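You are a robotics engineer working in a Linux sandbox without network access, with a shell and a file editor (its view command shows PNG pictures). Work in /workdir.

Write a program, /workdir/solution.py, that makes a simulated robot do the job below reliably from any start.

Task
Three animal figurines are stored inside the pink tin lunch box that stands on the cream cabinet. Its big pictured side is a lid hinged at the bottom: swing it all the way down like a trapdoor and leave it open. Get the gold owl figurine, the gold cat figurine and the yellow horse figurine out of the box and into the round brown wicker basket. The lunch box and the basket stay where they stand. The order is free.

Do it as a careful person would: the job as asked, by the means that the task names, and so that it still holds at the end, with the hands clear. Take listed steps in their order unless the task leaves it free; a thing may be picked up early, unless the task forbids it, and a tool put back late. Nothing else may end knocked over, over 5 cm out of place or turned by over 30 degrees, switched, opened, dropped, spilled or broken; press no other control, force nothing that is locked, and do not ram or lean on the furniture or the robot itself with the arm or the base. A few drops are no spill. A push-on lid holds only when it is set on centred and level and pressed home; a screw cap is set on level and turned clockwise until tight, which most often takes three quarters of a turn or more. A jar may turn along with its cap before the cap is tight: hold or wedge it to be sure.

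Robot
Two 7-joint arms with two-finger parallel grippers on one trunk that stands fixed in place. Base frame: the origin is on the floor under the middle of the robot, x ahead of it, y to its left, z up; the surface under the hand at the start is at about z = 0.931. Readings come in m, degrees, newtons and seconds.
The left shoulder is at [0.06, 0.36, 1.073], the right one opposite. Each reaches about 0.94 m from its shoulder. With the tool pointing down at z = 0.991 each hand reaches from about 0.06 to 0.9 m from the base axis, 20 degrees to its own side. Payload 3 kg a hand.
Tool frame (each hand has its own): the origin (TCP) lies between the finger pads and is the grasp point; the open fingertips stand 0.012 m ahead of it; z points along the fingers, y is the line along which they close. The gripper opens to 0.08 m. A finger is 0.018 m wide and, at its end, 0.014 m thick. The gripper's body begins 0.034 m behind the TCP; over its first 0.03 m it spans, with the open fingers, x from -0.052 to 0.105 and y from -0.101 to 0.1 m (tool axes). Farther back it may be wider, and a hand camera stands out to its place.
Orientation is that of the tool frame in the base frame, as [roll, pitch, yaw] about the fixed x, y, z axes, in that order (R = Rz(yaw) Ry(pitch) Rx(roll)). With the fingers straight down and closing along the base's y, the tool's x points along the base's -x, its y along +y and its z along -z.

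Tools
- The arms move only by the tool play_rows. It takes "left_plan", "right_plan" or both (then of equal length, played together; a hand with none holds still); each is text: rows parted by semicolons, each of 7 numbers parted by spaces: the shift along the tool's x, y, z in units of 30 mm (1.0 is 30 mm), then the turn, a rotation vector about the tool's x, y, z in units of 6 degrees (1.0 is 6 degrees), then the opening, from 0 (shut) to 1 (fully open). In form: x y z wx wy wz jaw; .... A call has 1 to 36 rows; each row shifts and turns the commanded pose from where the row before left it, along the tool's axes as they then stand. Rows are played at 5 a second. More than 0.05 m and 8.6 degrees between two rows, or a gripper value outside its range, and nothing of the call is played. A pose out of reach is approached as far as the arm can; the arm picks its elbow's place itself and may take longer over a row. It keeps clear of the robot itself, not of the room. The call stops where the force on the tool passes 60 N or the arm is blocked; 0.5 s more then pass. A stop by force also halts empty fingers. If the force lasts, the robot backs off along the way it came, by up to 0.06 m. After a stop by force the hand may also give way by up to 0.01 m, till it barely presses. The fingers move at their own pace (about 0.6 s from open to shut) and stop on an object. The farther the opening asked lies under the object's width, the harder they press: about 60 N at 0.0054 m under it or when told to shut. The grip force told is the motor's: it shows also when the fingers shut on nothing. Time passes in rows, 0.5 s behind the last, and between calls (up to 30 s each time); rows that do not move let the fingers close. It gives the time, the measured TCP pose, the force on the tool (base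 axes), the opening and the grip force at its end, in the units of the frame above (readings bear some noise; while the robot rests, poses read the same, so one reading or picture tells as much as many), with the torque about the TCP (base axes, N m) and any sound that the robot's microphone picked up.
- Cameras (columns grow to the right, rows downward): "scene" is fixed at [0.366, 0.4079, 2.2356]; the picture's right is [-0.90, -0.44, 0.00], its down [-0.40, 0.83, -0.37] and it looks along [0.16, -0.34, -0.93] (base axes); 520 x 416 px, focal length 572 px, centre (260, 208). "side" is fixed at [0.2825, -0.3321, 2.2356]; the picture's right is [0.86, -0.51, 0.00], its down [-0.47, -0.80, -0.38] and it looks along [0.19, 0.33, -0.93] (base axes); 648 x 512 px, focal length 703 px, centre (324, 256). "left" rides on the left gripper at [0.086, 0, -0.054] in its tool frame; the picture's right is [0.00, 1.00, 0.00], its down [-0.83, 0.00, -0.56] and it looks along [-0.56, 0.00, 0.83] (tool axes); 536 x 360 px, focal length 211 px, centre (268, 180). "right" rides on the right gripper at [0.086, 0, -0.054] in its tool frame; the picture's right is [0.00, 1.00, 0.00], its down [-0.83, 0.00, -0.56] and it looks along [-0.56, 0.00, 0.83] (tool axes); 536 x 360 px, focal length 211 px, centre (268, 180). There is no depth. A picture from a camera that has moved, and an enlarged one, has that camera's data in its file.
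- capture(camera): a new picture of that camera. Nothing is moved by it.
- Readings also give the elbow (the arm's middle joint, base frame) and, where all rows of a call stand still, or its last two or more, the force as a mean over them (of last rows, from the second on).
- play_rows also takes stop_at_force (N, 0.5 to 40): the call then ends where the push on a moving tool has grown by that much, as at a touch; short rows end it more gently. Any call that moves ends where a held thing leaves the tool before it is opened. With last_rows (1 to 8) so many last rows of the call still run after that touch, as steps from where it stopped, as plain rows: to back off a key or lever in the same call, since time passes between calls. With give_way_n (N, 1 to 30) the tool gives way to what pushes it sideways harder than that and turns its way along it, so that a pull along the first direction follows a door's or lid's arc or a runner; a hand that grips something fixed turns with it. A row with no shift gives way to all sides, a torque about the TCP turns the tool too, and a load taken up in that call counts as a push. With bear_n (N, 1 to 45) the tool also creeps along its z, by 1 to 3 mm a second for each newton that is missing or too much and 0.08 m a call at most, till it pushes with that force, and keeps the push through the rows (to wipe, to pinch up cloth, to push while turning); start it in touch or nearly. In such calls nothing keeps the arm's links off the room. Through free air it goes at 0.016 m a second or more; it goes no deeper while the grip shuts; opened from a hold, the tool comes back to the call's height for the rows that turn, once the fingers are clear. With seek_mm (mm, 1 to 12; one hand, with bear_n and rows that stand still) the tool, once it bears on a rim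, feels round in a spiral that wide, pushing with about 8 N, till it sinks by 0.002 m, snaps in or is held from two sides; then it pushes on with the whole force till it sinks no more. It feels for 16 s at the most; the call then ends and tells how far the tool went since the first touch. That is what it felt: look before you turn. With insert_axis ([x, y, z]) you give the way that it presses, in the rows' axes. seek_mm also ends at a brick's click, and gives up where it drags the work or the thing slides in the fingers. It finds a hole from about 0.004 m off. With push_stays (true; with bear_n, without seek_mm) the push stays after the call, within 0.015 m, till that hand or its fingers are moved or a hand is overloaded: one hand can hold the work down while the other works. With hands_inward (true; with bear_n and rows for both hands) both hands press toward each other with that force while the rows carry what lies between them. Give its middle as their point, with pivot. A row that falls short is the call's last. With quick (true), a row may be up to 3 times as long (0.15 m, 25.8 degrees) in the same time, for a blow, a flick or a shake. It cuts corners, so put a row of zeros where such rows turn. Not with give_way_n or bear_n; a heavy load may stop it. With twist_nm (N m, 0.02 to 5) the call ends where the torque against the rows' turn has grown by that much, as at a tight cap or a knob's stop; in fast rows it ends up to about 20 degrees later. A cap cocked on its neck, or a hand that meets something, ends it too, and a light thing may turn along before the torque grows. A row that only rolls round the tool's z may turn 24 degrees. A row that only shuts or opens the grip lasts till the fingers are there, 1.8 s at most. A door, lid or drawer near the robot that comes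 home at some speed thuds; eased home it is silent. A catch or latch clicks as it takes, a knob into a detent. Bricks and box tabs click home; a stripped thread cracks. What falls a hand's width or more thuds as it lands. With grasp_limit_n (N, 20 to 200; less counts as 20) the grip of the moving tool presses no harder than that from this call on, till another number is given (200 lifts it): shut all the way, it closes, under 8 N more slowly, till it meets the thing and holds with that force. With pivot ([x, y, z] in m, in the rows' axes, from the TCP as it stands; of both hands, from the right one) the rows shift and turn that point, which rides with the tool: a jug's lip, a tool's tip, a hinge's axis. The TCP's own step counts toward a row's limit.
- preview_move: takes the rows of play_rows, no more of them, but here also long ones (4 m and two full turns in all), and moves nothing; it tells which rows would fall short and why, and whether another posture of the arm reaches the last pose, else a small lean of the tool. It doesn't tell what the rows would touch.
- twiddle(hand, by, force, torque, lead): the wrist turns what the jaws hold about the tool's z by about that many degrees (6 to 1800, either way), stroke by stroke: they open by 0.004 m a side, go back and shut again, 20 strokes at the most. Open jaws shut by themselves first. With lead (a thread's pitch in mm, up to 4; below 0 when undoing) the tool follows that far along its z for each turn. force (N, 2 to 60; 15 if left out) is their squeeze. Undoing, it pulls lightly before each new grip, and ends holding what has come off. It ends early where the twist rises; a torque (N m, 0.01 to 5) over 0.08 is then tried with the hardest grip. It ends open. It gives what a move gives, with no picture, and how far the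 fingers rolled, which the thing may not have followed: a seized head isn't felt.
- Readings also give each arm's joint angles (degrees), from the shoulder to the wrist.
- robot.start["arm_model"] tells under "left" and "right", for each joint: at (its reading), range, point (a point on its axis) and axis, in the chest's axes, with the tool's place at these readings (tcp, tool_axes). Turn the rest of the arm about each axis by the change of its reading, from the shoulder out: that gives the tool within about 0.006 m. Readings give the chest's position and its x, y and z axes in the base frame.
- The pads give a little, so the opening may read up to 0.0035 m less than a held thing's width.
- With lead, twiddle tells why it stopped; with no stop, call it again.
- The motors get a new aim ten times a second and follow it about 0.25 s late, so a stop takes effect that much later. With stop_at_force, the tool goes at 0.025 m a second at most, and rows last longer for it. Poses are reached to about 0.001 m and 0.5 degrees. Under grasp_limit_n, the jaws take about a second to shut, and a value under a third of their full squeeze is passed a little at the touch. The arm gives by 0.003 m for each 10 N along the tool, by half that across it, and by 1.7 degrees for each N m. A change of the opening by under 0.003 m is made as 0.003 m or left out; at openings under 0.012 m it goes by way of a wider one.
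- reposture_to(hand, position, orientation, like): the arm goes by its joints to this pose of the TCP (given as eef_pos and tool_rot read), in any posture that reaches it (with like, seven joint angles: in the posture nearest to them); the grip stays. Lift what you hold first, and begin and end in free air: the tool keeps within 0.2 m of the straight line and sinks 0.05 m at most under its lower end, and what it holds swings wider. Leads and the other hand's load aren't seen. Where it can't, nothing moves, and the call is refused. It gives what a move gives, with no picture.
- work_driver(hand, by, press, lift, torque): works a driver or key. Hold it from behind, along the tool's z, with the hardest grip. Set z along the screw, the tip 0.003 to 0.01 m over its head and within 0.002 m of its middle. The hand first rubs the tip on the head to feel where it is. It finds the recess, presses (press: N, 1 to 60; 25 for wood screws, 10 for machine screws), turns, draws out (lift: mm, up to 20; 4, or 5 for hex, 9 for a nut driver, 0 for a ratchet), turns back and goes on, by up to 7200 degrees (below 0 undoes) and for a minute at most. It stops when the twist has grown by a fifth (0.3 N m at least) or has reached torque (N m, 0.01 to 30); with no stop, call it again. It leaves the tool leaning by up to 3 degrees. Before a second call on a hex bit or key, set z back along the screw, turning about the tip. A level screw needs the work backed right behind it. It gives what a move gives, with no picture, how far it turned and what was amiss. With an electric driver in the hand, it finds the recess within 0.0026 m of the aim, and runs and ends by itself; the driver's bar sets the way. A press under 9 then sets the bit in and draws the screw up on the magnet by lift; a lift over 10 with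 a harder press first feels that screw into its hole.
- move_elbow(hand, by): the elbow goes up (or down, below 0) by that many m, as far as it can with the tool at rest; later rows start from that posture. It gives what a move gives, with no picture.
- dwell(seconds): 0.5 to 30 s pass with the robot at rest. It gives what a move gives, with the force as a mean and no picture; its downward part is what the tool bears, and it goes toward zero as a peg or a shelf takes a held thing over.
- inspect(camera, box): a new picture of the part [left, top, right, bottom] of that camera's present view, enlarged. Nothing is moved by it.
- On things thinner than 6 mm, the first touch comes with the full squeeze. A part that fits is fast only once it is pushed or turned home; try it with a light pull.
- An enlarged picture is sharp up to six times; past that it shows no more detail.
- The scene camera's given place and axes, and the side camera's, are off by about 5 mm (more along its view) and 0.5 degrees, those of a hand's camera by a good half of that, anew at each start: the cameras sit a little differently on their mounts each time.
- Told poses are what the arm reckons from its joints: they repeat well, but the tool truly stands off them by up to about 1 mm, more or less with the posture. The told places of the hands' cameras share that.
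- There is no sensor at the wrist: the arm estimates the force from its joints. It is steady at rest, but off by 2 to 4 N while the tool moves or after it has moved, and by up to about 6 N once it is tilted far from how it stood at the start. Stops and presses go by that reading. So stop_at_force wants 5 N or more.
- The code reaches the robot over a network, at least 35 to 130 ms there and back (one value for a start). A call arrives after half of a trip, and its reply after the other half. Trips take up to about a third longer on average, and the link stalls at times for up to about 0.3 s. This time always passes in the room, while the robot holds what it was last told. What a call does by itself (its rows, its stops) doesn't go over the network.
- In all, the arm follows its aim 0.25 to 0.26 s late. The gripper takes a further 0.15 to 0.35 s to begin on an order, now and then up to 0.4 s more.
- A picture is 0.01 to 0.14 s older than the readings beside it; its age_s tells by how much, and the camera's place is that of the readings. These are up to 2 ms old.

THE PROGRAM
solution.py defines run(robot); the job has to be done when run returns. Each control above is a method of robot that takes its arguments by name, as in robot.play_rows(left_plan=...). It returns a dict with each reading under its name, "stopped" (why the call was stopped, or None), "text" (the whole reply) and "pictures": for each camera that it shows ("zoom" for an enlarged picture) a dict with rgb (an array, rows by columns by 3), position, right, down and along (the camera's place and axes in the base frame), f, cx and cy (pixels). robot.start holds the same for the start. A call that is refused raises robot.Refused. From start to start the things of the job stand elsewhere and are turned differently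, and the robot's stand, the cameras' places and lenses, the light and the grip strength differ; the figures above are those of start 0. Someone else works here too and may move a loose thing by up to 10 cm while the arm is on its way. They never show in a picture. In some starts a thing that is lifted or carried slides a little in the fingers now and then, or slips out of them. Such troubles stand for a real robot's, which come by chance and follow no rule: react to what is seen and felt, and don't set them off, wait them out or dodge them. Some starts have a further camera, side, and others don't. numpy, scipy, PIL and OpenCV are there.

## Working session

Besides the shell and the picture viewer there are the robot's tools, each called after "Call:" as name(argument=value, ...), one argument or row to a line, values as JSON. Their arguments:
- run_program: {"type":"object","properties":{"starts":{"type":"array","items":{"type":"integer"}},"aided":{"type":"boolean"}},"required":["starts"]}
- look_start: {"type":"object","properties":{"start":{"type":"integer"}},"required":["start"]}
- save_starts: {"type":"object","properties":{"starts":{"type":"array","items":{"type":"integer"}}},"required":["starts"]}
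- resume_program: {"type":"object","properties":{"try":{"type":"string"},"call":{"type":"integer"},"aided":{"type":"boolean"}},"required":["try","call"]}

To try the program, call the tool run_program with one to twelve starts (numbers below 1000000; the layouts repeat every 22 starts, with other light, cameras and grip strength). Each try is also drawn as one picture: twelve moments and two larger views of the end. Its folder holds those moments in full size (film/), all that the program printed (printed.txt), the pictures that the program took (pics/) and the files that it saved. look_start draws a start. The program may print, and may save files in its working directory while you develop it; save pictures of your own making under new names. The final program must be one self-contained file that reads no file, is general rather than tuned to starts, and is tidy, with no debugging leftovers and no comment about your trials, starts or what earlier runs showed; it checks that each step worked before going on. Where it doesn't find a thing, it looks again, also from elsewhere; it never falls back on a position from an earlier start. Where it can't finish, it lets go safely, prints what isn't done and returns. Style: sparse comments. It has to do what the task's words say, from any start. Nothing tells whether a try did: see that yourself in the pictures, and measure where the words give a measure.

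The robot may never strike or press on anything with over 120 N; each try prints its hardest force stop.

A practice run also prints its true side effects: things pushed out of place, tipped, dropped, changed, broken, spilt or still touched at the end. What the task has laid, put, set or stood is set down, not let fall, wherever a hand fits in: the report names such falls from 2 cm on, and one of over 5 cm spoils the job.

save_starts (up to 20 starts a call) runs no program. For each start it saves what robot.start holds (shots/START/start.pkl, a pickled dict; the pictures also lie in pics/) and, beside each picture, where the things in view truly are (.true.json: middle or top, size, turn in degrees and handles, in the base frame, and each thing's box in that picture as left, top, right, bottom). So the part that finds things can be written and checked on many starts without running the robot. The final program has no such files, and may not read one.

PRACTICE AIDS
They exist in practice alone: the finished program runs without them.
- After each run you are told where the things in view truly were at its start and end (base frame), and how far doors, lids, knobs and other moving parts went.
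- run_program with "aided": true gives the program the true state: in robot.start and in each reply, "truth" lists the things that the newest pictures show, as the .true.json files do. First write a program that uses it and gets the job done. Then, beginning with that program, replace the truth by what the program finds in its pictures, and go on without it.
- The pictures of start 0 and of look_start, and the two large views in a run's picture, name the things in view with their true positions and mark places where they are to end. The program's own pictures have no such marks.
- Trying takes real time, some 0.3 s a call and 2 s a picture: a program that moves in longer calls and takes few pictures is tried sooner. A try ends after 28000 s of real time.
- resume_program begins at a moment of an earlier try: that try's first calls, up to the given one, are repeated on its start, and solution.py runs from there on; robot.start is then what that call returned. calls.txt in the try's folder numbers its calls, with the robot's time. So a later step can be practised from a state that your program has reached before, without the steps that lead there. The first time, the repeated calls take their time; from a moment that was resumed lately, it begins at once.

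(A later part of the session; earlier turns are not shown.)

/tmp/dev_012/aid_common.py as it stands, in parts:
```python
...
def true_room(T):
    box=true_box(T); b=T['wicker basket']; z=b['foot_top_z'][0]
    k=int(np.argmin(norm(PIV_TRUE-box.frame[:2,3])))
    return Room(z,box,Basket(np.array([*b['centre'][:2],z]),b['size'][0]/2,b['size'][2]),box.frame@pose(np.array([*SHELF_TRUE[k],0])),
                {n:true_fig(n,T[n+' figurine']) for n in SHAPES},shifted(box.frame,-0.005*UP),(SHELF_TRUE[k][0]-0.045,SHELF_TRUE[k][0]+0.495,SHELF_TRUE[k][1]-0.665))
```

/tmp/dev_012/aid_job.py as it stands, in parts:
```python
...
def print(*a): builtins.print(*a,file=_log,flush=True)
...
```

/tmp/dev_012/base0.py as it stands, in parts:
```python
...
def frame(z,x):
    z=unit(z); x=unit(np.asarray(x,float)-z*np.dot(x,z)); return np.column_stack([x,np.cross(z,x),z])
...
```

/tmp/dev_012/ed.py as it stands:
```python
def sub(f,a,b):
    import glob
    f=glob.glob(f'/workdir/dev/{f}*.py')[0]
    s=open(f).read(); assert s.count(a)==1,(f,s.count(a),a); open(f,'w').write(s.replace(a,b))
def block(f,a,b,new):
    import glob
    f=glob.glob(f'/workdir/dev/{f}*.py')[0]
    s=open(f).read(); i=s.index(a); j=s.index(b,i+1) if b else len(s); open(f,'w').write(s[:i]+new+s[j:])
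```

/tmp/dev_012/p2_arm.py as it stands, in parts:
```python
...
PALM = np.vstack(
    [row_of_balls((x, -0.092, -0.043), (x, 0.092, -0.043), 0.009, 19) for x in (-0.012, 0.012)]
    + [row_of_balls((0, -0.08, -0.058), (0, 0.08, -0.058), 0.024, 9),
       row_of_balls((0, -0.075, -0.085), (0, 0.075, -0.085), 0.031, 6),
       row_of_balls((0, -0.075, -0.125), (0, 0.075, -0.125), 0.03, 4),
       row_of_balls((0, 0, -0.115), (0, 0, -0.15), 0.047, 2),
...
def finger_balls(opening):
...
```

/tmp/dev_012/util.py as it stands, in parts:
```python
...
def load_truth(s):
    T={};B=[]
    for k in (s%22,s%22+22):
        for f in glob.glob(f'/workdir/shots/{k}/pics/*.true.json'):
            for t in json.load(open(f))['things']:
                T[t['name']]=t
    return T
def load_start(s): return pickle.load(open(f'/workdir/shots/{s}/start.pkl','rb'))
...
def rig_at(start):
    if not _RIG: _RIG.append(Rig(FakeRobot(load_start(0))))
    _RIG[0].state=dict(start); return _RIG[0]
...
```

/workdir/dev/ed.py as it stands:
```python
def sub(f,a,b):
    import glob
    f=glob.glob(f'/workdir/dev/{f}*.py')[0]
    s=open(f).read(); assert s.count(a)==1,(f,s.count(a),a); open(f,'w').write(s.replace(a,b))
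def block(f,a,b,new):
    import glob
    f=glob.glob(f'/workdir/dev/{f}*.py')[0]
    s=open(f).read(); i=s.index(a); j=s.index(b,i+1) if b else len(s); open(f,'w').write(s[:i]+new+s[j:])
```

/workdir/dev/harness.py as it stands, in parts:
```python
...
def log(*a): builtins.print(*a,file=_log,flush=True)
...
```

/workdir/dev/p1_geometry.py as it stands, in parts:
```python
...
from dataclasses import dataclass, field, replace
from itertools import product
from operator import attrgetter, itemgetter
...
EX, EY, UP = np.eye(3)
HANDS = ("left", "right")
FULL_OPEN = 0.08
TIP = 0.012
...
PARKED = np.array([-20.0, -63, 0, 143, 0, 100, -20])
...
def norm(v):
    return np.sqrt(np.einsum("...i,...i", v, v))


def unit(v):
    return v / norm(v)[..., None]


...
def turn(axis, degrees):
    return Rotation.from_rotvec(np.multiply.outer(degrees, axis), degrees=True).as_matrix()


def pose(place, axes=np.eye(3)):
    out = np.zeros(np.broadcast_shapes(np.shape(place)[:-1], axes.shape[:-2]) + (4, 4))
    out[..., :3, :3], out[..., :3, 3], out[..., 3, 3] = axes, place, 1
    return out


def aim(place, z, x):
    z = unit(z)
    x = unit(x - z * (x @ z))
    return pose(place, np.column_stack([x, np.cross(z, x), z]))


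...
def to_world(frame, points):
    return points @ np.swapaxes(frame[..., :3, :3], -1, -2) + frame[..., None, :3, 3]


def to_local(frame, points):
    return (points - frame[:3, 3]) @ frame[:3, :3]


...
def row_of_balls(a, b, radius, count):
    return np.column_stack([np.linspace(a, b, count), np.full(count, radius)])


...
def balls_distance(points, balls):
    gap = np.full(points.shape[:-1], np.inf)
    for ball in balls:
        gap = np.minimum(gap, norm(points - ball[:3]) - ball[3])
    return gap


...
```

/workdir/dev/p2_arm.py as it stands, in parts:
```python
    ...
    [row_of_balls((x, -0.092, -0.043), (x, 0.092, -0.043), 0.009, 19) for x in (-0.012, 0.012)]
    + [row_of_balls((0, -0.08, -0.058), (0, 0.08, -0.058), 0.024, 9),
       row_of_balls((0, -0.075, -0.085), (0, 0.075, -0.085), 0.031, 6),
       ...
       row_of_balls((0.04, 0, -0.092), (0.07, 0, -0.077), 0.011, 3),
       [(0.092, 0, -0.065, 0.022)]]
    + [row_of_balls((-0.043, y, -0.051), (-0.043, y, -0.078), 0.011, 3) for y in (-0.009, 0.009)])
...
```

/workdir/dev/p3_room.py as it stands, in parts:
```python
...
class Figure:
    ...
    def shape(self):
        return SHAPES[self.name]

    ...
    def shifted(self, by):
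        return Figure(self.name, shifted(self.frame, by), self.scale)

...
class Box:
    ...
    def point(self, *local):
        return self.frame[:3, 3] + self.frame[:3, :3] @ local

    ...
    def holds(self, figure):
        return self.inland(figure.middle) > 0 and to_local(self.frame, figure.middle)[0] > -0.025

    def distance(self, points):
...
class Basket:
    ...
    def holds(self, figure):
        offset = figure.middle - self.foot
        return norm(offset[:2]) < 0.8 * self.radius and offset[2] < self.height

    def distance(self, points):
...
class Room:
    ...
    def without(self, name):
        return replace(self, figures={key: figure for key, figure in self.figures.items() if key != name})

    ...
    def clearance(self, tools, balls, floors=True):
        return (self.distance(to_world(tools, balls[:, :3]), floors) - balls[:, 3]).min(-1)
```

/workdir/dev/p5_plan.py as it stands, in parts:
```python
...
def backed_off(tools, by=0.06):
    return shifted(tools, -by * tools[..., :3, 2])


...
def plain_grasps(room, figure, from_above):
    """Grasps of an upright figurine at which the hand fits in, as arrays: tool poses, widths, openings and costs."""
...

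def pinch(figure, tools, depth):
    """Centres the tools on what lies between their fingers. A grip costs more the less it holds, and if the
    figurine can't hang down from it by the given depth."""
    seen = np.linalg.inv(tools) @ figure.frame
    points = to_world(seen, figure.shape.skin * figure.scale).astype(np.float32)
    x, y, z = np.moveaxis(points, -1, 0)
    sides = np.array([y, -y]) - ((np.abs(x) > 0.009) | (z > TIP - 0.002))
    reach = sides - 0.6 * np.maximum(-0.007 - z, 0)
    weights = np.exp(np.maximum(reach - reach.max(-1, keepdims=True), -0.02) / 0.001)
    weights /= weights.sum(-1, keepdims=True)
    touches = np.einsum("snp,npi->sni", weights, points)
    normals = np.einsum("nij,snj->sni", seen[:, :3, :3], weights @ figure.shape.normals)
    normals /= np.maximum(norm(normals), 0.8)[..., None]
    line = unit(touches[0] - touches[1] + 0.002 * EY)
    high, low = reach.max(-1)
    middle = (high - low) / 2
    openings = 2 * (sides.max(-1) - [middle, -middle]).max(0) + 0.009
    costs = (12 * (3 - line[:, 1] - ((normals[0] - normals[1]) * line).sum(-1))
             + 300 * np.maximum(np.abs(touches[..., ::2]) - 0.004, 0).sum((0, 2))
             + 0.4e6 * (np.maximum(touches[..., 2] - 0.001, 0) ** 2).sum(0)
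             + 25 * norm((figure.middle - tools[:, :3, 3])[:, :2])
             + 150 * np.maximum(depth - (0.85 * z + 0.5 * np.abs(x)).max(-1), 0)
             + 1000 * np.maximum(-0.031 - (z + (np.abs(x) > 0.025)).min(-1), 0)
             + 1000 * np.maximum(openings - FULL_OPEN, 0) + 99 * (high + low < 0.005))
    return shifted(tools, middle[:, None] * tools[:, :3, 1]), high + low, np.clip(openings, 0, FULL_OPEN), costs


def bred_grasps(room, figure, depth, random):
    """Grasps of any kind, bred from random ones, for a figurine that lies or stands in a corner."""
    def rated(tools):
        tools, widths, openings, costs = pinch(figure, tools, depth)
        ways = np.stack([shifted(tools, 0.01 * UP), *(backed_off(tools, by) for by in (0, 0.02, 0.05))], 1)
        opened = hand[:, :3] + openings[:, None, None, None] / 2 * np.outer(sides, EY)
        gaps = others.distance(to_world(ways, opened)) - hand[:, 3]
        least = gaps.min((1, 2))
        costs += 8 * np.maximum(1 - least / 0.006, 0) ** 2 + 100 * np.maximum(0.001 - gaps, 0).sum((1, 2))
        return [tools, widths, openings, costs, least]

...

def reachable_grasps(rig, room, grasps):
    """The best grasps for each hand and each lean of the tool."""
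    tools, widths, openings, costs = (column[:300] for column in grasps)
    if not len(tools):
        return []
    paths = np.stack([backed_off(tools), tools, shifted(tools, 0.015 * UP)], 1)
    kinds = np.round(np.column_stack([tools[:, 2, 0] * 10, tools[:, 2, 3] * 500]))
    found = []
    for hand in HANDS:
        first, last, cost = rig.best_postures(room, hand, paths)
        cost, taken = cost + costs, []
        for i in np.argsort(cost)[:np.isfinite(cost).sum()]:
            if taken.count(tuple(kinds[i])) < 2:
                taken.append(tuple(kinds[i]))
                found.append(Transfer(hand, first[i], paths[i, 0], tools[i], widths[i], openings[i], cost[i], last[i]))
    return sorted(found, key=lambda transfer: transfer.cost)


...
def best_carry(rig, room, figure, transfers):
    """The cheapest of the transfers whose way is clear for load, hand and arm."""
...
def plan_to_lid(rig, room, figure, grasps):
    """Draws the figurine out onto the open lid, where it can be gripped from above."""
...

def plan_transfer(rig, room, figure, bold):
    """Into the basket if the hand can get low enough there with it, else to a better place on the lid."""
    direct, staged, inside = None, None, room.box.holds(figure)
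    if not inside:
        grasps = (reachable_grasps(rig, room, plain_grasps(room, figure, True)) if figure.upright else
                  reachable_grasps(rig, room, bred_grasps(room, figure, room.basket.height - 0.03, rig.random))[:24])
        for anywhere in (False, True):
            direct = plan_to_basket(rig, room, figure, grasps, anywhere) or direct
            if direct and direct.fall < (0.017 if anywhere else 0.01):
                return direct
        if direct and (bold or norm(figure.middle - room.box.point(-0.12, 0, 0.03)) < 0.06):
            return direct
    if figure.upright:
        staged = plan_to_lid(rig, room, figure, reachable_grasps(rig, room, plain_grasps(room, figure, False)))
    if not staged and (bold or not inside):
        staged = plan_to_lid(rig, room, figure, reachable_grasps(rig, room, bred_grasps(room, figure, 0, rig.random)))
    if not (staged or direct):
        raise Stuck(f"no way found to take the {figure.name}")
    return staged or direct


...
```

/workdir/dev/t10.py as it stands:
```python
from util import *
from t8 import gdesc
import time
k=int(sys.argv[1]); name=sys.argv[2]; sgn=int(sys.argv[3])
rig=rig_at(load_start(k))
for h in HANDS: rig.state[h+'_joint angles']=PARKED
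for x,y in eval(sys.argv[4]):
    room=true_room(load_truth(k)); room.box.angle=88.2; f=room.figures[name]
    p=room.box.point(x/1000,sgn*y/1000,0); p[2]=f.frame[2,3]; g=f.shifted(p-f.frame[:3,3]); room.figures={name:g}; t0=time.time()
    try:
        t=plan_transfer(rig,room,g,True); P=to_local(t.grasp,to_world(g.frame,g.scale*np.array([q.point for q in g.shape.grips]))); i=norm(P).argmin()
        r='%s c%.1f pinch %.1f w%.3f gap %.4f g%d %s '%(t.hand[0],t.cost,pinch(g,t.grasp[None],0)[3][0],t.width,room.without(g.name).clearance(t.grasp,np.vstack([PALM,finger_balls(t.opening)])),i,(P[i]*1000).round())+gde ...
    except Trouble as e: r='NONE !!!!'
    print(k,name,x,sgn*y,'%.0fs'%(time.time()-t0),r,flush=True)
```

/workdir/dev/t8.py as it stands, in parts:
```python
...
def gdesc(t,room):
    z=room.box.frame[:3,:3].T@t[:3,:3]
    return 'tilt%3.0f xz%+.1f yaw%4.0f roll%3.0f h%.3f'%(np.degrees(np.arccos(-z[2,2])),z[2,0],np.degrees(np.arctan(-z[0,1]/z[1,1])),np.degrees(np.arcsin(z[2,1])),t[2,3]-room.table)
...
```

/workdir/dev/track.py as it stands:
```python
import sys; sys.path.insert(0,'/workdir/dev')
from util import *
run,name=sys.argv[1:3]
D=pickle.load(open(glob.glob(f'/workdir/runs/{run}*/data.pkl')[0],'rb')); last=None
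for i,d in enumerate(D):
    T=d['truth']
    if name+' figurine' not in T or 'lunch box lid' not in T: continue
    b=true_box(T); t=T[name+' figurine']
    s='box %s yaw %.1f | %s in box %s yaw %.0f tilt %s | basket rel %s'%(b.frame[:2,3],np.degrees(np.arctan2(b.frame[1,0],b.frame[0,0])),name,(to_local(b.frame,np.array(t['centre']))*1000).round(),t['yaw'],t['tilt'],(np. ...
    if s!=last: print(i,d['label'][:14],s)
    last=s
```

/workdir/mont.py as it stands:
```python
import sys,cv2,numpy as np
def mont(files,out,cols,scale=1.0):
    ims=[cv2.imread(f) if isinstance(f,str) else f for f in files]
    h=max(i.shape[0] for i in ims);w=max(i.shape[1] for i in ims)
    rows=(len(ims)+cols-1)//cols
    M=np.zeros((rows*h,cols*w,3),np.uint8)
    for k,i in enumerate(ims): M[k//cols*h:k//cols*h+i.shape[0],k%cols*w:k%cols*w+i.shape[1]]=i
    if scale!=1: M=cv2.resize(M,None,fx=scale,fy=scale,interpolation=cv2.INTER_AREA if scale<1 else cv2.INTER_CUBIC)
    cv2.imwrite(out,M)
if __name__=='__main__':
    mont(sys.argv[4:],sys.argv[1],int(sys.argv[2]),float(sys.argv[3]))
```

```bash
cd /workdir; cat dev/e1.py dev/e2.py | cut -c1-200; ls runs | head -8; for s in 49 50 57; do tail -1 runs/012_start$s/printed.txt | cut -c1-200; done; python dev/track.py 012_start49 horse | head -4;  python dev/track.py 012_start50 horse | head -4; python dev/track.py 013_start52 horse | head -4
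```

```text
def run(robot):
    b=Bot(robot); print(robot.start['truth']); T=truth(robot.start)
    print([a for a in dir(robot) if not a.startswith('_')])
    rep=b.go('right',[([0.45,-0.15,1.35],frame([0,0,-1],[-1,0,0]))]); print(rep['text'],rep.keys(),list(rep['pictures']))
    rep=b.go('left',[([0.38,0.2,1.30],frame([0,0,-1],[-1,0,0])),([0.43,0.15,1.36],frame([0,-0.83,-0.56],[0,1,-1]))])
    c=b.pic('left'); print(b.last['text'])
    u=proj(c,[0.43,-0.15,1.40]); c=b.pic('left',[u[0]-90,u[1]-60,u[0]+90,u[1]+60]); print(b.last['text'],{k:v for k,v in c.items() if k!='rgb'},c['rgb'].shape)
    for x in([0,1,0],[-1,0,0],[0,-1,0]):
        b.go('right',[([0.45,-0.15,1.35],frame([0,0,-1],x))])
        if x[0]==0: b.pic('left',[u[0]-90,u[1]-60,u[0]+90,u[1]+60])
    sc=robot.start['pictures']['scene']; u=proj(sc,T['lunch box lid']['handles'][0])
    b.pic('scene',[u[0]-75,u[1]-60,u[0]+75,u[1]+60])
    print(robot.preview_move(right_plan='0 0 5 0 0 0 1; -20 0 0 0 0 0 1'))
def run(robot):
    b=Bot(robot); T=truth(robot.start); l=T['lunch box lid']; piv=np.array(l['pivot']); L=2*np.linalg.norm(np.array(l['centre'])-piv)
    ax=unit(l['axis']); u=np.cross(ax,UP); print(u,L)
    e=lambda a:u*np.sin(np.radians(a))+UP*np.cos(np.radians(a)); m=lambda a:e(a-90)
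    w=0.03; h='left'
    def at(a,t,d=0.010,off=0.004):
        tip=piv+(L-d)*e(a)+off*m(a)
        return tip+0.012*e(t)-w/2*m(t),frame(-e(t),ax)
    b.go('right',[([0.4,-0.3,1.35],None)])
    b.go(h,[([0.45,0.15,1.3],None),at(7,10,-0.08)],jaw=w/0.08)
    b.pic(h)
    b.go(h,[at(7,10,-0.01)]); b.pic(h)
    b.go(h,[at(7,10)],stop_at_force=6); b.pic(h)
    sc=robot.start['pictures']['side']; c=proj(sc,piv+0.05*UP+0.03*u)
    a0=7
    for a in(25,45,65,80,90):
        b.go(h,[at(x,10+(x-7)*0.2) for x in np.linspace(a0,a,8)[1:]]); a0=a
        b.pic('side',[c[0]-100,c[1]-80,c[0]+100,c[1]+80]); T=truth(b.last); print(a,T['lunch box lid'],T.get('lunch box'))
    p,R=b.pose(h); b.go(h,[(p+0.1*UP,None)],jaw=1); b.pic(h)
    b.go(h,[(piv+0.16*u+0.13*UP,frame(-e(20),u))]); b.pic(h); b.pic(h,[268-100,110,268+100,245])
    b.go(h,[(piv+0.12*u+0.11*UP,frame(-e(35),u))]); c=b.pic(h); x=proj(c,piv+0.045*UP-0.025*u); b.pic(h,[x[0]-100,x[1]-67,x[0]+100,x[1]+67])
    for n in('owl','horse','cat'):
        x=proj(c,truth(robot.start)[n+' figurine']['centre']); b.pic(h,[x[0]-35,x[1]-45,x[0]+35,x[1]+45])
    b.go(h,[(piv+0.10*u+0.11*UP+0.08*ax,frame(-e(35)-0.3*ax,u+0.5*ax))]); c=b.pic(h); x=proj(c,piv+0.045*UP-0.025*u); b.pic(h,[x[0]-100,x[1]-67,x[0]+100,x[1]+67])
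003_start0
004_start0
005_start3
006_start3
007_start44
007_start49
007_start51
007_start52
events: ["#84 line_up horse: the horse isn't where it was"] cpu 67
events: ["#85 line_up horse: the horse isn't where it was"] cpu 86
events: ["#101 line_up cat: the cat isn't where it was"] cpu 60
0  box [0.548 0.091] yaw -4.0 | horse in box [30.  0. 36.] yaw -94 tilt 0 | basket rel [-24. 312.  -7.]
25 confirm horse box [0.548 0.091] yaw -4.0 | horse in box [-125.  -43.   43.] yaw -96 tilt 2 | basket rel [-182.  280.    0.]
29 line_up horse box [0.548 0.091] yaw -4.0 | horse in box [-79. -16.  42.] yaw -102 tilt 2 | basket rel [-134.  304.   -1.]
49 carry horse box [0.548 0.091] yaw -4.0 | horse in box [  39. -313.  149.] yaw -103 tilt 1 | basket rel [-37.  -1. 106.]
0  box [0.603 0.111] yaw -3.4 | horse in box [32. -0. 36.] yaw -94 tilt 0 | basket rel [144. 328.  -9.]
25 confirm horse box [0.603 0.111] yaw -3.4 | horse in box [-129.  -46.   43.] yaw -97 tilt 2 | basket rel [-20. 292.  -2.]
29 line_up horse box [0.603 0.111] yaw -3.4 | horse in box [-87.  31.  42.] yaw -95 tilt 2 | basket rel [ 27. 366.  -3.]
47 carry horse box [0.603 0.111] yaw -3.4 | horse in box [-113. -313.  154.] yaw -75 tilt 2 | basket rel [-20.  24. 109.]
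0  box [0.716 0.277] yaw 4.6 | horse in box [32.  0. 36.] yaw -86 tilt 0 | basket rel [-101.  350.   -7.]
13 examine (array box [0.717 0.277] yaw 4.6 | horse in box [31.  1. 36.] yaw -86 tilt 0 | basket rel [-101.  350.   -7.]
23 confirm horse box [0.717 0.277] yaw 4.6 | horse in box [-129.  -46.   43.] yaw -87 tilt 2 | basket rel [-257.  291.    0.]
27 line_up horse box [0.717 0.277] yaw 4.6 | horse in box [-46.   2.  41.] yaw -85 tilt 2 | basket rel [-178.  345.   -2.]
```

```bash
cd /workdir/dev && cat > /tmp/e.py <<'EOF'
import sys; sys.path.insert(0,'/workdir/dev')
from ed import *
sub('p2','''       [(0.092, 0, -0.065, 0.022)]]''','''       row_of_balls((0.092, -0.006, -0.065), (0.092, 0.006, -0.065), 0.019, 2)]''')
sub('p2','row_of_balls((0, -0.08, -0.058), (0, 0.08, -0.058), 0.024, 9)','row_of_balls((0, -0.078, -0.058), (0, 0.078, -0.058), 0.024, 9)')
sub('p5','ways = np.stack([shifted(tools, 0.01 * UP), *','ways = np.stack([shifted(tools, 0.004 * UP), *')
sub('p5','def plan_transfer(','''def plan_forward(rig, room, figure, grasps):
    """Draws a figurine from the back of the box to its front, when the hand has no room to lift it."""
    balls = figure.balls()
    by = (to_local(room.box.frame, balls[:, :3])[:, 0] - balls[:, 3]).min() - 0.005
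    options = []
    for transfer, aside in product(grasps[:16] if by > 0.006 else [], (0, -0.4, 0.4)):
        ends = [transfer.grasp, shifted(transfer.grasp, by * room.box.frame[:3, :3] @ (-1, aside, 0))]
        cost = 1 + 30 * abs(to_local(room.box.frame, ends[1][:3, 3])[1])
        options.append(replace(transfer, way=[shifted(end, 0.003 * UP) for end in ends], goal=ends[1],
                               cost=transfer.cost + cost))
    return best_carry(rig, room, figure, options)


def plan_stage(rig, room, figure, grasps):
    grasps = reachable_grasps(rig, room, grasps)
    staged = plan_to_lid(rig, room, figure, grasps)
    return plan_forward(rig, room, figure, grasps) if not staged and room.box.holds(figure) else staged


def plan_transfer(''')
sub('p5','staged = plan_to_lid(rig, room, figure, reachable_grasps(rig, room, plain_grasps(room, figure, False)))','staged = plan_stage(rig, room, figure, plain_grasps(room, figure, False))')
sub('p5','staged = plan_to_lid(rig, room, figure, reachable_grasps(rig, room, bred_grasps(room, figure, 0, rig.random)))','staged = plan_stage(rig, room, figure, bred_grasps(room, figure, 0, rig.random))')
EOF
python /tmp/e.py
export OMP_NUM_THREADS=1; timeout 550 python t10.py 16 cat -1 'product((40,50,55,60),(0,20,45,62,70,78))' > /tmp/a.txt & timeout 550 python t10.py 21 owl 1 'product((40,50,55,62),(0,20,45,62,70,78))' > /tmp/b.txt & wait; cat /tmp/a.txt /tmp/b.txt
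```

```text
16 cat 40 0 2s r c6.0 pinch 0.1 w0.029 gap 0.0051 g0 [ 0. -0.  1.] tilt 85 xz+1.0 yaw   1 roll  0 h0.069
16 cat 40 -20 2s r c4.9 pinch 0.1 w0.029 gap 0.0050 g0 [ 0. -0.  1.] tilt 85 xz+1.0 yaw  -7 roll  0 h0.069
16 cat 40 -45 3s r c5.4 pinch 0.1 w0.029 gap 0.0050 g0 [ 0. -0.  1.] tilt 85 xz+1.0 yaw  -7 roll  0 h0.069
16 cat 40 -62 2s r c6.4 pinch 0.1 w0.029 gap 0.0036 g0 [-0.  0.  1.] tilt 55 xz-0.8 yaw -22 roll -0 h0.070
16 cat 40 -70 2s r c9.3 pinch 0.1 w0.029 gap 0.0007 g0 [ 0. -0.  1.] tilt 85 xz+1.0 yaw -14 roll -0 h0.069
16 cat 40 -78 4s l c15.6 pinch 3.3 w0.027 gap 0.0015 g0 [ 3. -1.  4.] tilt 73 xz+0.9 yaw -54 roll-26 h0.067
16 cat 50 0 6s r c7.2 pinch 0.1 w0.029 gap 0.0024 g0 [ 2. -0. -0.] tilt 56 xz-0.8 yaw   8 roll-11 h0.070
16 cat 50 -20 5s l c6.1 pinch 1.5 w0.028 gap 0.0056 g0 [-8.  0.  3.] tilt 52 xz-0.8 yaw -17 roll 10 h0.065
16 cat 50 -45 6s r c5.9 pinch 0.2 w0.028 gap 0.0081 g0 [-0. -0.  2.] tilt 89 xz+1.0 yaw -16 roll-18 h0.069
16 cat 50 -62 5s r c6.2 pinch 0.3 w0.028 gap 0.0046 g0 [ 2. -0.  3.] tilt 86 xz+0.9 yaw -14 roll-18 h0.068
16 cat 50 -70 5s r c8.5 pinch 0.5 w0.028 gap 0.0037 g0 [ 0. -1.  3.] tilt 83 xz+0.9 yaw -41 roll-24 h0.069
16 cat 50 -78 4s NONE !!!!
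16 cat 55 0 6s r c7.3 pinch 0.1 w0.029 gap 0.0024 g0 [ 0. -0.  2.] tilt 56 xz-0.8 yaw   8 roll-12 h0.070
16 cat 55 -20 4s l c7.2 pinch 0.3 w0.028 gap 0.0033 g0 [-2.  1.  4.] tilt 55 xz-0.8 yaw -20 roll  9 h0.069
16 cat 55 -45 5s r c10.9 pinch 1.3 w0.028 gap 0.0015 g0 [-1.  1.  4.] tilt 57 xz-0.8 yaw -22 roll -1 h0.071
16 cat 55 -62 5s r c16.8 pinch 10.4 w0.028 gap 0.0053 g0 [-9. -1.  6.] tilt 91 xz+1.0 yaw -21 roll-10 h0.078
16 cat 55 -70 4s l c14.3 pinch 1.6 w0.028 gap 0.0038 g0 [ 1. -1.  4.] tilt 86 xz+0.9 yaw -38 roll-24 h0.068
16 cat 55 -78 4s NONE !!!!
16 cat 60 0 5s r c7.9 pinch 0.3 w0.029 gap 0.0022 g0 [-1. -0.  4.] tilt 57 xz-0.8 yaw   7 roll-11 h0.071
16 cat 60 -20 4s l c12.5 pinch 1.3 w0.028 gap 0.0013 g0 [-3.  0.  5.] tilt 57 xz-0.8 yaw -19 roll 12 h0.069
16 cat 60 -45 4s r c23.0 pinch 15.3 w0.034 gap 0.0058 g0 [-13.   3.   2.] tilt 86 xz+0.8 yaw -30 roll-34 h0.081
16 cat 60 -62 4s NONE !!!!
16 cat 60 -70 4s NONE !!!!
16 cat 60 -78 4s NONE !!!!
21 owl 40 0 7s r c9.0 pinch 0.6 w0.034 gap 0.0021 g0 [-2. -0.  2.] tilt 85 xz+1.0 yaw   1 roll 11 h0.070
21 owl 40 20 2s l c7.4 pinch 0.1 w0.034 gap 0.0026 g0 [ 0. -0.  1.] tilt 85 xz+1.0 yaw   5 roll  0 h0.068
21 owl 40 45 2s l c8.0 pinch 0.1 w0.034 gap 0.0026 g0 [ 0. -0.  1.] tilt 85 xz+1.0 yaw   5 roll  0 h0.068
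21 owl 40 62 5s l c6.8 pinch 3.0 w0.034 gap 0.0032 g0 [ 1. -0.  3.] tilt 82 xz+1.0 yaw  20 roll 15 h0.067
21 owl 40 70 4s NONE !!!!
21 owl 40 78 3s NONE !!!!
21 owl 50 0 4s r c21.8 pinch 13.0 w0.038 gap 0.0031 g0 [-8.  3.  2.] tilt 89 xz+0.9 yaw  -5 roll-28 h0.076
21 owl 50 20 5s r c10.2 pinch 0.2 w0.034 gap 0.0012 g0 [-5. -0. -0.] tilt 53 xz-0.8 yaw  17 roll -7 h0.064
21 owl 50 45 5s r c16.2 pinch 7.2 w0.034 gap 0.0017 g0 [-7. -0.  3.] tilt 53 xz-0.8 yaw  20 roll -6 h0.065
21 owl 50 62 4s l c13.4 pinch 6.6 w0.034 gap 0.0038 g0 [0. 0. 5.] tilt 89 xz+1.0 yaw  27 roll 15 h0.068
21 owl 50 70 3s NONE !!!!
21 owl 50 78 3s NONE !!!!
21 owl 55 0 3s NONE !!!!
21 owl 55 20 4s r c16.7 pinch 4.7 w0.034 gap 0.0011 g0 [-6. -0.  4.] tilt 54 xz-0.8 yaw  17 roll -6 h0.066
21 owl 55 45 4s l c19.6 pinch 13.8 w0.038 gap 0.0047 g0 [-11.  -3.   2.] tilt 88 xz+0.9 yaw  19 roll 29 h0.079
21 owl 55 62 3s NONE !!!!
21 owl 55 70 3s NONE !!!!
21 owl 55 78 3s NONE !!!!
21 owl 62 0 3s NONE !!!!
21 owl 62 20 3s NONE !!!!
21 owl 62 45 3s NONE !!!!
21 owl 62 62 3s NONE !!!!
21 owl 62 70 3s NONE !!!!
21 owl 62 78 3s NONE !!!!
```

```bash
cd /workdir/dev && cat > /tmp/a.py <<'EOF'
import sys; sys.path.insert(0,'/workdir/dev')
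from util import *
room=true_room(load_truth(21)); room.box.angle=88.2; f=room.figures['owl']; print(room.box.scale,f.scale)
p=room.box.point(0.055,0.062,0); p[2]=f.frame[2,3]; g=f.shifted(p-f.frame[:3,3]); room.figures={}
B=room.box.frame[:3,:3]
for yaw,tilt,h in product((22,30),(50,60,70),(0.034,0.04)):
    z=B@turn(UP,yaw)@turn(EY,90-tilt)@EX; c=g.frame[:3,3].copy(); c[2]=room.table+h; t=aim(c,z,UP)
    W=to_world(t,PALM[:,:3]); gap=room.distance(W)-PALM[:,3]; o=np.argsort(gap)[[0,1,3]]
    print(yaw,tilt,h,[(int(gap[i]*1000),(PALM[i]*1000).round().astype(int).tolist()) for i in o],'F %.1f'%(room.clearance(t,finger_balls(0.043))*1000),'own %.1f'%((balls_distance(W,g.balls())-PALM[:,3]).min()*1000),'pinch',pinch(g,t[None],0)[1:])
print([ (k,round(true_room(load_truth(k)).box.scale,3),round(true_room(load_truth(k)).figures['owl'].scale,3)) for k in range(22)])
EOF
python /tmp/a.py
```

```text
0.9635036496350363 1.0238095238095237
22 50 0.034 [(-12, [0, -58, -58, 24]), (-8, [12, -51, -43, 9]), (-2, [92, 6, -65, 19])] F 1.2 own -5.6 pinch (array([0.0378], dtype=float32), array([0.0468], dtype=float32), array([9.0863]))
22 50 0.04 [(-12, [0, -58, -58, 24]), (-8, [12, -51, -43, 9]), (-3, [92, -6, -65, 19])] F 1.2 own -3.2 pinch (array([0.0378], dtype=float32), array([0.0468], dtype=float32), array([6.5229]))
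22 60 0.034 [(-7, [0, -58, -58, 24]), (-6, [12, -51, -43, 9]), (0, [0, -39, -58, 24])] F 1.5 own 0.6 pinch (array([0.0378], dtype=float32), array([0.0468], dtype=float32), array([4.7926]))
22 60 0.04 [(-7, [0, -58, -58, 24]), (-6, [12, -51, -43, 9]), (-3, [92, 6, -65, 19])] F 1.5 own 0.4 pinch (array([0.0378], dtype=float32), array([0.0468], dtype=float32), array([2.9362]))
22 70 0.034 [(-7, [-43, -9, -51, 11]), (-6, [-43, 9, -51, 11]), (-3, [12, -61, -43, 9])] F 1.6 own 7.4 pinch (array([0.0378], dtype=float32), array([0.0468], dtype=float32), array([0.0644]))
22 70 0.04 [(-4, [12, -51, -43, 9]), (-3, [12, -61, -43, 9]), (-1, [-43, -9, -51, 11])] F 1.6 own 5.5 pinch (array([0.0378], dtype=float32), array([0.0468], dtype=float32), array([0.4305]))
30 50 0.034 [(-8, [12, -61, -43, 9]), (-5, [12, 92, -43, 9]), (-2, [92, 6, -65, 19])] F -1.4 own -6.0 pinch (array([0.0373], dtype=float32), array([0.0463], dtype=float32), array([9.4524]))
30 50 0.04 [(-8, [12, -61, -43, 9]), (-5, [12, 92, -43, 9]), (-3, [92, -6, -65, 19])] F -1.4 own -3.5 pinch (array([0.0373], dtype=float32), array([0.0463], dtype=float32), array([6.7615]))
30 60 0.034 [(-3, [12, -61, -43, 9]), (0, [12, 92, -43, 9]), (1, [12, -51, -43, 9])] F -1.4 own 0.3 pinch (array([0.0373], dtype=float32), array([0.0463], dtype=float32), array([5.5531]))
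30 60 0.04 [(-3, [92, 6, -65, 19]), (-3, [92, -6, -65, 19]), (0, [12, 92, -43, 9])] F -1.4 own 0.1 pinch (array([0.0373], dtype=float32), array([0.0463], dtype=float32), array([3.3798]))
30 70 0.034 [(-7, [-43, -9, -51, 11]), (-4, [-43, 9, -51, 11]), (-2, [-43, 9, -64, 11])] F -1.2 own 7.1 pinch (array([0.0373], dtype=float32), array([0.0463], dtype=float32), array([0.0995]))
30 70 0.04 [(-1, [-43, -9, -51, 11]), (0, [92, 6, -65, 19]), (0, [-43, 9, -51, 11])] F -1.2 own 5.3 pinch (array([0.0373], dtype=float32), array([0.0463], dtype=float32), array([0.7264]))
[(0, 0.998, 1.0), (1, 1.012, 0.976), (2, 1.012, 1.012), (3, 1.027, 0.952), (4, 1.022, 1.024), (5, 0.973, 0.988), (6, 1.007, 1.0), (7, 1.0, 0.952), (8, 1.0, 0.976), (9, 0.988, 1.012), (10, 0.959, 0.976), (11, 1.0, 0.976), (12, 1.007, 0.964), (13, 0.998, 1.0), (14, 1.0, 1.024), (15, 1.007, 1.0), (16, 0.993, 0.988), (17, 1.0, 0.952), (18, 0.983, 1.024), (19, 1.0, 1.0), (20, 0.983, 0.988), (21, 0.964, 1.024)]
```

```bash
cd /workdir/dev && cat > /tmp/e.py <<'EOF'
import sys; sys.path.insert(0,'/workdir/dev')
from ed import *
block('p5','def pinch(','def reachable_grasps','''def contacts(figure, tools):
    """The figurine's skin in each tool's frame, and for each finger: where it would touch, the normal there, how
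    far out it has to pass, and a cost that grows near the pad's edge and if the figurine meets the palm."""
    seen = np.linalg.inv(tools) @ figure.frame
    points = to_world(seen, figure.shape.skin * figure.scale).astype(np.float32)
    x, y, z = np.moveaxis(points, -1, 0)
    sides = np.array([y, -y]) - ((np.abs(x) > 0.009) | (z > TIP - 0.002))
    reach = sides - 0.6 * np.maximum(-0.007 - z, 0)
    weights = np.exp(np.maximum(reach - reach.max(-1, keepdims=True), -0.02) / 0.001)
    weights /= weights.sum(-1, keepdims=True)
    touches = np.einsum("snp,npi->sni", weights, points)
    touches[..., 1] = reach.max(-1) * [[1], [-1]]
    normals = np.einsum("nij,snj->sni", seen[:, :3, :3], weights @ figure.shape.normals)
    costs = (300 * np.maximum(np.abs(touches[..., ::2]) - 0.004, 0).sum(-1)
             + 0.4e6 * np.maximum(touches[..., 2] - 0.001, 0) ** 2
             + 500 * np.maximum(-0.031 - (z + (np.abs(x) > 0.025)).min(-1), 0) + 50 * (reach.max(-1).sum(0) < 0.005))
    return points, touches, normals / np.maximum(norm(normals), 0.8)[..., None], sides.max(-1), costs


def pinch(figure, depth, tools):
    """Centres the tools on what lies between their fingers. A grip costs more the less it holds, and if the
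    figurine can't hang down from it by the given depth."""
    points, touches, normals, sides, costs = contacts(figure, tools)
    line, middle = unit(touches[0] - touches[1] + 0.002 * EY), touches[..., 1].mean(0)
    openings = 2 * (sides - [middle, -middle]).max(0) + 0.008
    costs = (costs.sum(0) + 12 * (3 - line[:, 1] - ((normals[0] - normals[1]) * line).sum(-1))
             + 25 * norm((figure.middle - tools[:, :3, 3])[:, :2]) + 1000 * np.maximum(openings - FULL_OPEN, 0)
             + 150 * np.maximum(depth - (0.85 * points[..., 2] + 0.5 * np.abs(points[..., 0])).max(-1), 0))
    return (shifted(tools, middle[:, None] * tools[:, :3, 1]), (touches[0] - touches[1])[:, 1],
            np.clip(openings, 0, FULL_OPEN), costs)


def hook(figure, box, tools):
    """Sets the inner finger of the open hand beside the figurine. It should touch low and from behind."""
    _, touches, normals, sides, costs = contacts(figure, tools)
    inward = tools[:, :3, 1] @ box.frame[:3, 0]
    inner, sign = ((inward < 0).astype(int), np.arange(len(tools))), np.sign(inward)
    height = to_world(tools, touches[inner][:, None])[:, 0, 2] - figure.middle[2]
    costs = (costs[inner] + 30 * (1 - sign * normals[inner][:, 1]) + 15 * np.maximum(0.7 - np.abs(inward), 0)
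             + 500 * np.maximum(height, 0))
    aside = sign * (sides[inner] + 0.003 - FULL_OPEN / 2)
    return shifted(tools, aside[:, None] * tools[:, :3, 1]), 0 * aside, np.full(len(tools), FULL_OPEN), costs


def bred_grasps(room, figure, fitted, random):
    """Holds of any kind, bred from random ones, for a figurine that lies or stands in a corner."""
    def rated(tools):
        tools, widths, openings, costs = fitted(tools)
        ways = np.stack([shifted(tools, 0.003 * UP), *(backed_off(tools, by) for by in (0, 0.02, 0.05))], 1)
        opened = hand[:, :3] + openings[:, None, None, None] / 2 * np.outer(sides, EY)
        gaps = others.distance(to_world(ways, opened)) - hand[:, 3]
        least = gaps.min((1, 2))
        costs += 8 * np.clip(1 - least / 0.006, 0, 1.5) ** 2 + 100 * np.maximum(0.001 - gaps, 0).sum((1, 2))
        return [tools, widths, openings, costs, least]

    others, count = room.without(figure.name), 3000
    hand = np.vstack([PALM, finger_balls(0)])
    sides = np.sign(hand[:, 1]) * (np.arange(len(hand)) >= len(PALM))
    yaws = random.uniform(-1, 1, count) * (70 if room.box.holds(figure) else 180)
    axes = (room.box.frame[:3, :3] @ turn(UP, yaws) @ turn(EY, random.uniform(90, 180, count))
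            @ turn(UP, random.normal(0, 15, count) + random.choice((0, 180), count)))
    best = rated(pose(random.choice(figure.shape.skin * figure.scale, count) @ figure.frame[:3, :3].T
                      + figure.frame[:3, 3], axes))
    for count, step in zip(np.geomspace(500, 150, 24).astype(int), np.geomspace(1, 0.2, 24)):
        order = np.argsort(best[3])[:count]
        best = [column[order] for column in best]
        for _ in range(2):
            tried = rated(best[0] @ pose(random.normal(0, 0.003 * step, (count, 3)),
                                         turn(random.normal(0, 7 * step, (count, 3)), 1)))
            better = tried[3] < best[3]
            for column, new in zip(best, tried):
                column[better] = new[better]
    keep = [i for i in np.argsort(best[3]) if best[4][i] > 0 and best[3][i] < 16]
    return [column[keep] for column in best[:4]]


''')
sub('p1','from itertools','from functools import partial\nfrom itertools')
EOF
python /tmp/e.py
cat > t11.py <<'EOF'
from util import *
from t8 import gdesc
import time
k=int(sys.argv[1]); name=sys.argv[2]; sgn=int(sys.argv[3])
rig=rig_at(load_start(k))
for h in HANDS: rig.state[h+'_joint angles']=PARKED
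for x,y in eval(sys.argv[4]):
    room=true_room(load_truth(k)); room.box.angle=88.2; f=room.figures[name]
    p=room.box.point(x/1000,sgn*y/1000,0); p[2]=f.frame[2,3]; g=f.shifted(p-f.frame[:3,3]); room.figures={name:g}; t0=time.time(); r=''
    for fit in (partial(pinch,g,0),partial(hook,g,room.box)):
        G=bred_grasps(room,g,fit,rig.random); R=reachable_grasps(rig,room,G)
        if not R: r+=' | NONE %s'%G[3][:1]; continue
        t=R[0]; c=contacts(g,t.grasp[None]); i=int(t.grasp[:3,1]@room.box.frame[:3,0]<0)
        r+=' | c%.1f/%.1f gap %.1f %s '%(G[3][0],t.cost,1000*room.without(g.name).clearance(t.grasp,np.vstack([PALM,finger_balls(t.opening)])),(c[1][i,0,::2]*1000).round())+gdesc(t.grasp,room)
    print(name,x,sgn*y,r,flush=True)
EOF
export OMP_NUM_THREADS=1; timeout 550 python t11.py 16 cat -1 'product((50,55,60),(0,45,62,78))' > /tmp/a.txt & timeout 550 python t11.py 21 owl 1 'product((45,54,60),(0,45,62,76))' > /tmp/b.txt & wait; cat /tmp/a.txt /tmp/b.txt
```

```text
cat 50 0  | c1.4/2.1 gap 3.7 [-3.  1.] tilt 54 xz-0.8 yaw   9 roll-16 h0.068 | c10.9/13.7 gap 5.3 [-7.  4.] tilt 29 xz-0.5 yaw -18 roll -2 h0.024
cat 50 -45  | c0.2/2.5 gap 4.3 [2. 1.] tilt 57 xz-0.8 yaw -22 roll  7 h0.073 | NONE []
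cat 50 -62  | c0.2/3.1 gap 5.4 [ 2. -0.] tilt 84 xz+0.9 yaw -40 roll-24 h0.068 | NONE []
cat 50 -78  | c15.0/16.1 gap 0.6 [-8.  1.] tilt 52 xz-0.8 yaw -30 roll  7 h0.060 | c15.0/16.6 gap 2.4 [1. 0.] tilt 75 xz+0.9 yaw -51 roll-18 h0.050
cat 55 0  | c2.3/3.2 gap 2.9 [ 0. -3.] tilt 56 xz-0.8 yaw -10 roll 15 h0.069 | NONE []
cat 55 -45  | c1.4/5.3 gap 2.3 [-4.  1.] tilt 54 xz-0.8 yaw -22 roll  6 h0.066 | NONE []
cat 55 -62  | c0.8/5.3 gap 3.8 [ 2. -0.] tilt 87 xz+0.9 yaw -37 roll-21 h0.067 | NONE []
cat 55 -78  | NONE [] | c15.7/17.1 gap 2.8 [3. 2.] tilt 72 xz+0.9 yaw -47 roll-20 h0.047
cat 60 0  | c3.1/4.0 gap 2.4 [-2.  1.] tilt 55 xz-0.8 yaw  -7 roll 12 h0.068 | NONE [14.5746]
cat 60 -45  | c3.1/8.0 gap 1.1 [-4.  1.] tilt 55 xz-0.8 yaw -25 roll  0 h0.066 | NONE []
cat 60 -62  | c3.2/15.1 gap 0.3 [-7.  2.] tilt 52 xz-0.8 yaw -27 roll  1 h0.062 | NONE []
cat 60 -78  | NONE [] | NONE []
owl 45 0  | c7.5/9.2 gap 0.3 [ 2. -4.] tilt 57 xz-0.8 yaw -11 roll 15 h0.067 | c13.8/15.5 gap 3.3 [-4.  4.] tilt 38 xz-0.6 yaw  16 roll -7 h0.038
owl 45 45  | c0.1/3.7 gap 7.2 [0. 1.] tilt 88 xz+1.0 yaw  14 roll 13 h0.068 | c10.0/10.5 gap 0.0 [2. 1.] tilt 61 xz+0.8 yaw  47 roll 15 h0.033
owl 45 62  | c2.6/6.0 gap 3.5 [1. 1.] tilt 87 xz+1.0 yaw  20 roll 15 h0.066 | NONE []
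owl 45 76  | NONE [] | c15.4/17.1 gap 6.5 [4. 1.] tilt 77 xz+0.9 yaw  50 roll 19 h0.056
owl 54 0  | NONE [] | NONE []
owl 54 45  | c4.1/15.6 gap 0.7 [-5.  3.] tilt 54 xz-0.8 yaw  21 roll -7 h0.064 | NONE []
owl 54 62  | c6.4/15.6 gap 3.6 [1. 2.] tilt 88 xz+0.9 yaw  36 roll 20 h0.066 | NONE []
owl 54 76  | NONE [] | NONE []
owl 60 0  | NONE [] | NONE []
owl 60 45  | NONE [10.9205] | NONE []
owl 60 62  | NONE [12.3948] | NONE []
owl 60 76  | NONE [] | NONE []
```

```bash
cd /workdir/dev && cat > /tmp/e.py <<'EOF'
import sys; sys.path.insert(0,'/workdir/dev')
from ed import *
sub('p5','''    height = to_world(tools, touches[inner][:, None])[:, 0, 2] - figure.middle[2]
    costs = (costs[inner] + 30 * (1 - sign * normals[inner][:, 1]) + 15 * np.maximum(0.7 - np.abs(inward), 0)
             + 500 * np.maximum(height, 0))
''','''    costs = costs[inner] + 30 * (1 - sign * normals[inner][:, 1]) + 30 * np.maximum(0.75 - np.abs(inward), 0)
''')
sub('p5','beside the figurine. It should touch low and from behind.','beside the figurine, as far behind it as can be.')
EOF
python /tmp/e.py
export OMP_NUM_THREADS=1; timeout 550 python t11.py 16 cat -1 'product((40,50,55,60),(0,70,78))' > /tmp/a.txt & timeout 550 python t11.py 21 owl 1 'product((45,54,60),(0,45,70,78))' > /tmp/b.txt & wait; cat /tmp/a.txt /tmp/b.txt
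```

```text
cat 40 0  | c0.1/1.1 gap 6.1 [-4.  1.] tilt 50 xz-0.7 yaw  -9 roll 17 h0.067 | c7.1/7.6 gap 4.0 [6. 2.] tilt 58 xz+0.7 yaw -44 roll-28 h0.054
cat 40 -70  | c0.4/1.6 gap 5.3 [ 3. -1.] tilt 79 xz+0.9 yaw -46 roll-24 h0.067 | c0.0/0.6 gap 6.5 [ 3. -3.] tilt 67 xz+0.8 yaw -56 roll-24 h0.056
cat 40 -78  | c6.8/7.7 gap 1.1 [3. 0.] tilt 75 xz+0.9 yaw -54 roll-26 h0.068 | c0.0/0.7 gap 8.7 [ 3. -2.] tilt 68 xz+0.9 yaw -55 roll-21 h0.057
cat 50 0  | c1.3/2.5 gap 3.4 [-1. -3.] tilt 55 xz-0.8 yaw -10 roll 14 h0.068 | c10.7/11.5 gap 4.2 [-2.  1.] tilt 52 xz-0.8 yaw -25 roll 10 h0.065
cat 50 -70  | c1.2/3.5 gap 4.1 [ 2. -1.] tilt 84 xz+0.9 yaw -42 roll-24 h0.068 | c0.1/1.2 gap 5.8 [-4. -0.] tilt 79 xz+0.9 yaw -52 roll-17 h0.068
cat 50 -78  | c12.8/14.7 gap 0.3 [3. 3.] tilt 82 xz+0.9 yaw -46 roll-22 h0.067 | c0.1/1.6 gap 5.7 [-3.  2.] tilt 76 xz+0.9 yaw -55 roll-18 h0.068
cat 55 0  | c2.2/2.9 gap 3.5 [-3.  2.] tilt 56 xz-0.8 yaw  11 roll-17 h0.069 | c12.0/12.8 gap 3.6 [-4.  1.] tilt 51 xz-0.8 yaw  25 roll-11 h0.062
cat 55 -70  | c3.2/8.8 gap 1.0 [2. 0.] tilt 87 xz+1.0 yaw -23 roll-16 h0.068 | c1.7/4.2 gap 3.8 [-3.  1.] tilt 86 xz+1.0 yaw -48 roll-13 h0.069
cat 55 -78  | NONE [] | c1.0/3.0 gap 3.6 [2. 1.] tilt 75 xz+0.9 yaw -52 roll-21 h0.059
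cat 60 0  | c3.8/4.7 gap 2.0 [-1.  0.] tilt 56 xz-0.8 yaw   7 roll-11 h0.069 | c14.1/15.1 gap 3.5 [3. 1.] tilt 57 xz-0.8 yaw -20 roll  6 h0.072
cat 60 -70  | c4.0/8.3 gap 1.9 [1. 1.] tilt 89 xz+0.9 yaw -37 roll-23 h0.069 | c6.4/10.9 gap 5.0 [-4.  2.] tilt 88 xz+1.0 yaw -39 roll-11 h0.072
cat 60 -78  | NONE [] | c4.6/9.2 gap 1.7 [4. 2.] tilt 84 xz+1.0 yaw -47 roll-16 h0.058
owl 45 0  | c7.5/9.2 gap 0.3 [ 2. -4.] tilt 57 xz-0.8 yaw -11 roll 15 h0.067 | c13.2/13.9 gap 3.9 [-4.  1.] tilt 51 xz-0.8 yaw  20 roll-10 h0.061
owl 45 45  | c0.1/3.7 gap 7.2 [0. 1.] tilt 88 xz+1.0 yaw  14 roll 13 h0.068 | c3.0/3.5 gap 4.4 [3. 1.] tilt 72 xz+0.9 yaw  47 roll 23 h0.055
owl 45 70  | c14.9/15.9 gap 0.8 [-7.  2.] tilt 51 xz-0.8 yaw  25 roll -7 h0.059 | c0.4/1.6 gap 6.2 [-3.  2.] tilt 78 xz+0.9 yaw  51 roll 17 h0.066
owl 45 78  | NONE [] | c0.2/1.2 gap 5.5 [-3. -0.] tilt 76 xz+0.9 yaw  53 roll 23 h0.064
owl 54 0  | NONE [] | NONE []
owl 54 45  | c4.1/15.6 gap 0.7 [-5.  3.] tilt 54 xz-0.8 yaw  21 roll -7 h0.064 | c10.9/11.7 gap 0.5 [ 2. -1.] tilt 75 xz+0.9 yaw  44 roll 25 h0.057
owl 54 70  | NONE [] | c5.5/7.8 gap 2.0 [-3.  1.] tilt 87 xz+1.0 yaw  45 roll 13 h0.068
owl 54 78  | NONE [] | c4.4/6.6 gap 2.4 [-0.  3.] tilt 77 xz+0.9 yaw  50 roll 22 h0.061
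owl 60 0  | NONE [] | NONE []
owl 60 45  | NONE [10.9205] | NONE []
owl 60 70  | NONE [] | c12.4/15.9 gap 1.8 [-1.  2.] tilt 87 xz+1.0 yaw  29 roll 14 h0.064
owl 60 78  | NONE [] | c12.8/17.2 gap 0.9 [-1.  5.] tilt 85 xz+1.0 yaw  42 roll 15 h0.065
```

```bash
cd /workdir && cat > dev/errs.py <<'EOF'
import sys,glob,re,numpy as np
for run in sorted(sum((glob.glob(f'/workdir/runs/{p}') for p in sys.argv[1:]),[])):
    L=open(run+'/log.txt').read().split('\n'); first=None; E={}
    for l in L:
        m=re.match(r'     pic (\d+) (left|right)( zoom)?',l)
        if m:
            cam=m[2]
            if m[3] and not first: first=cam
        m=re.match(r'(find_figure|compare)  [\d.]+s ([\d.]+) \w+ err \[(.*?)\]',l)
        if m and float(m[2])>0.45: E.setdefault((cam==first,m[1][0]),[]).append(np.linalg.norm(np.fromstring(m[3],sep=' ')[:2]))
    print(run[-11:],first,' '.join(f"{'1st' if k[0] else '2nd'}-{k[1]} {np.mean(v):.1f}/{np.max(v):.1f}" for k,v in sorted(E.items(),reverse=True)))
EOF
python dev/errs.py '01[23]*'
```

```text
012_start48 left 1st-f 1.2/2.3 1st-c 2.8/3.7 2nd-c 1.2/2.6
012_start49 left 1st-f 0.9/1.3 1st-c 1.5/1.8 2nd-f 1.0/1.2 2nd-c 1.9/3.7
012_start50 left 1st-f 1.2/2.0 1st-c 1.4/2.2 2nd-f 1.2/1.3 2nd-c 2.4/4.5
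012_start51 left 1st-f 0.6/1.1 1st-c 2.2/4.4 2nd-f 1.0/1.0 2nd-c 1.5/3.5
012_start52 left 1st-f 0.8/1.8 1st-c 2.1/4.4 2nd-c 1.3/2.2
012_start53 left 1st-f 0.7/1.3 1st-c 1.5/3.4 2nd-f 0.4/0.4 2nd-c 1.6/3.0
012_start55 left 1st-f 1.3/1.6 1st-c 1.7/3.2 2nd-c 0.8/0.9
012_start56 left 1st-f 0.9/1.3
012_start57 left 1st-f 1.2/1.9 1st-c 1.9/4.0 2nd-c 0.7/0.9
012_start58 left 1st-f 1.0/1.3 1st-c 3.1/6.0
012_start59 left 1st-f 0.9/1.8 1st-c 1.4/2.3 2nd-c 1.1/1.4
012_start60 left 1st-f 1.1/2.2 1st-c 2.8/2.8 2nd-f 0.9/1.2 2nd-c 2.3/5.0
013_start52 left 1st-f 1.6/2.1 1st-c 1.6/3.5 2nd-f 1.9/2.4 2nd-c 2.1/3.8
013_start56 left 1st-f 1.2/1.5 1st-c 2.5/5.3 2nd-f 2.3/2.3 2nd-c 2.1/4.2
013_start58 left 1st-f 1.3/1.6 1st-c 1.8/4.5 2nd-f 5.0/6.5 2nd-c 4.4/6.3
013_start59 left 1st-f 1.4/2.2 1st-c 2.8/5.3 2nd-f 2.9/4.3 2nd-c 2.2/5.7
013_start60 left 1st-f 1.3/2.9 1st-c 2.1/4.8 2nd-f 1.3/2.2 2nd-c 1.8/3.7
013_start61 left 1st-f 0.6/0.8 1st-c 1.9/4.7 2nd-f 0.9/0.9 2nd-c 1.1/2.5
013_start64 left 1st-f 0.6/1.2 1st-c 1.6/4.1 2nd-f 2.2/3.0 2nd-c 1.2/2.1
013_start65 left 1st-f 1.7/2.9 1st-c 2.8/5.2 2nd-f 1.7/4.9 2nd-c 1.3/2.7
```

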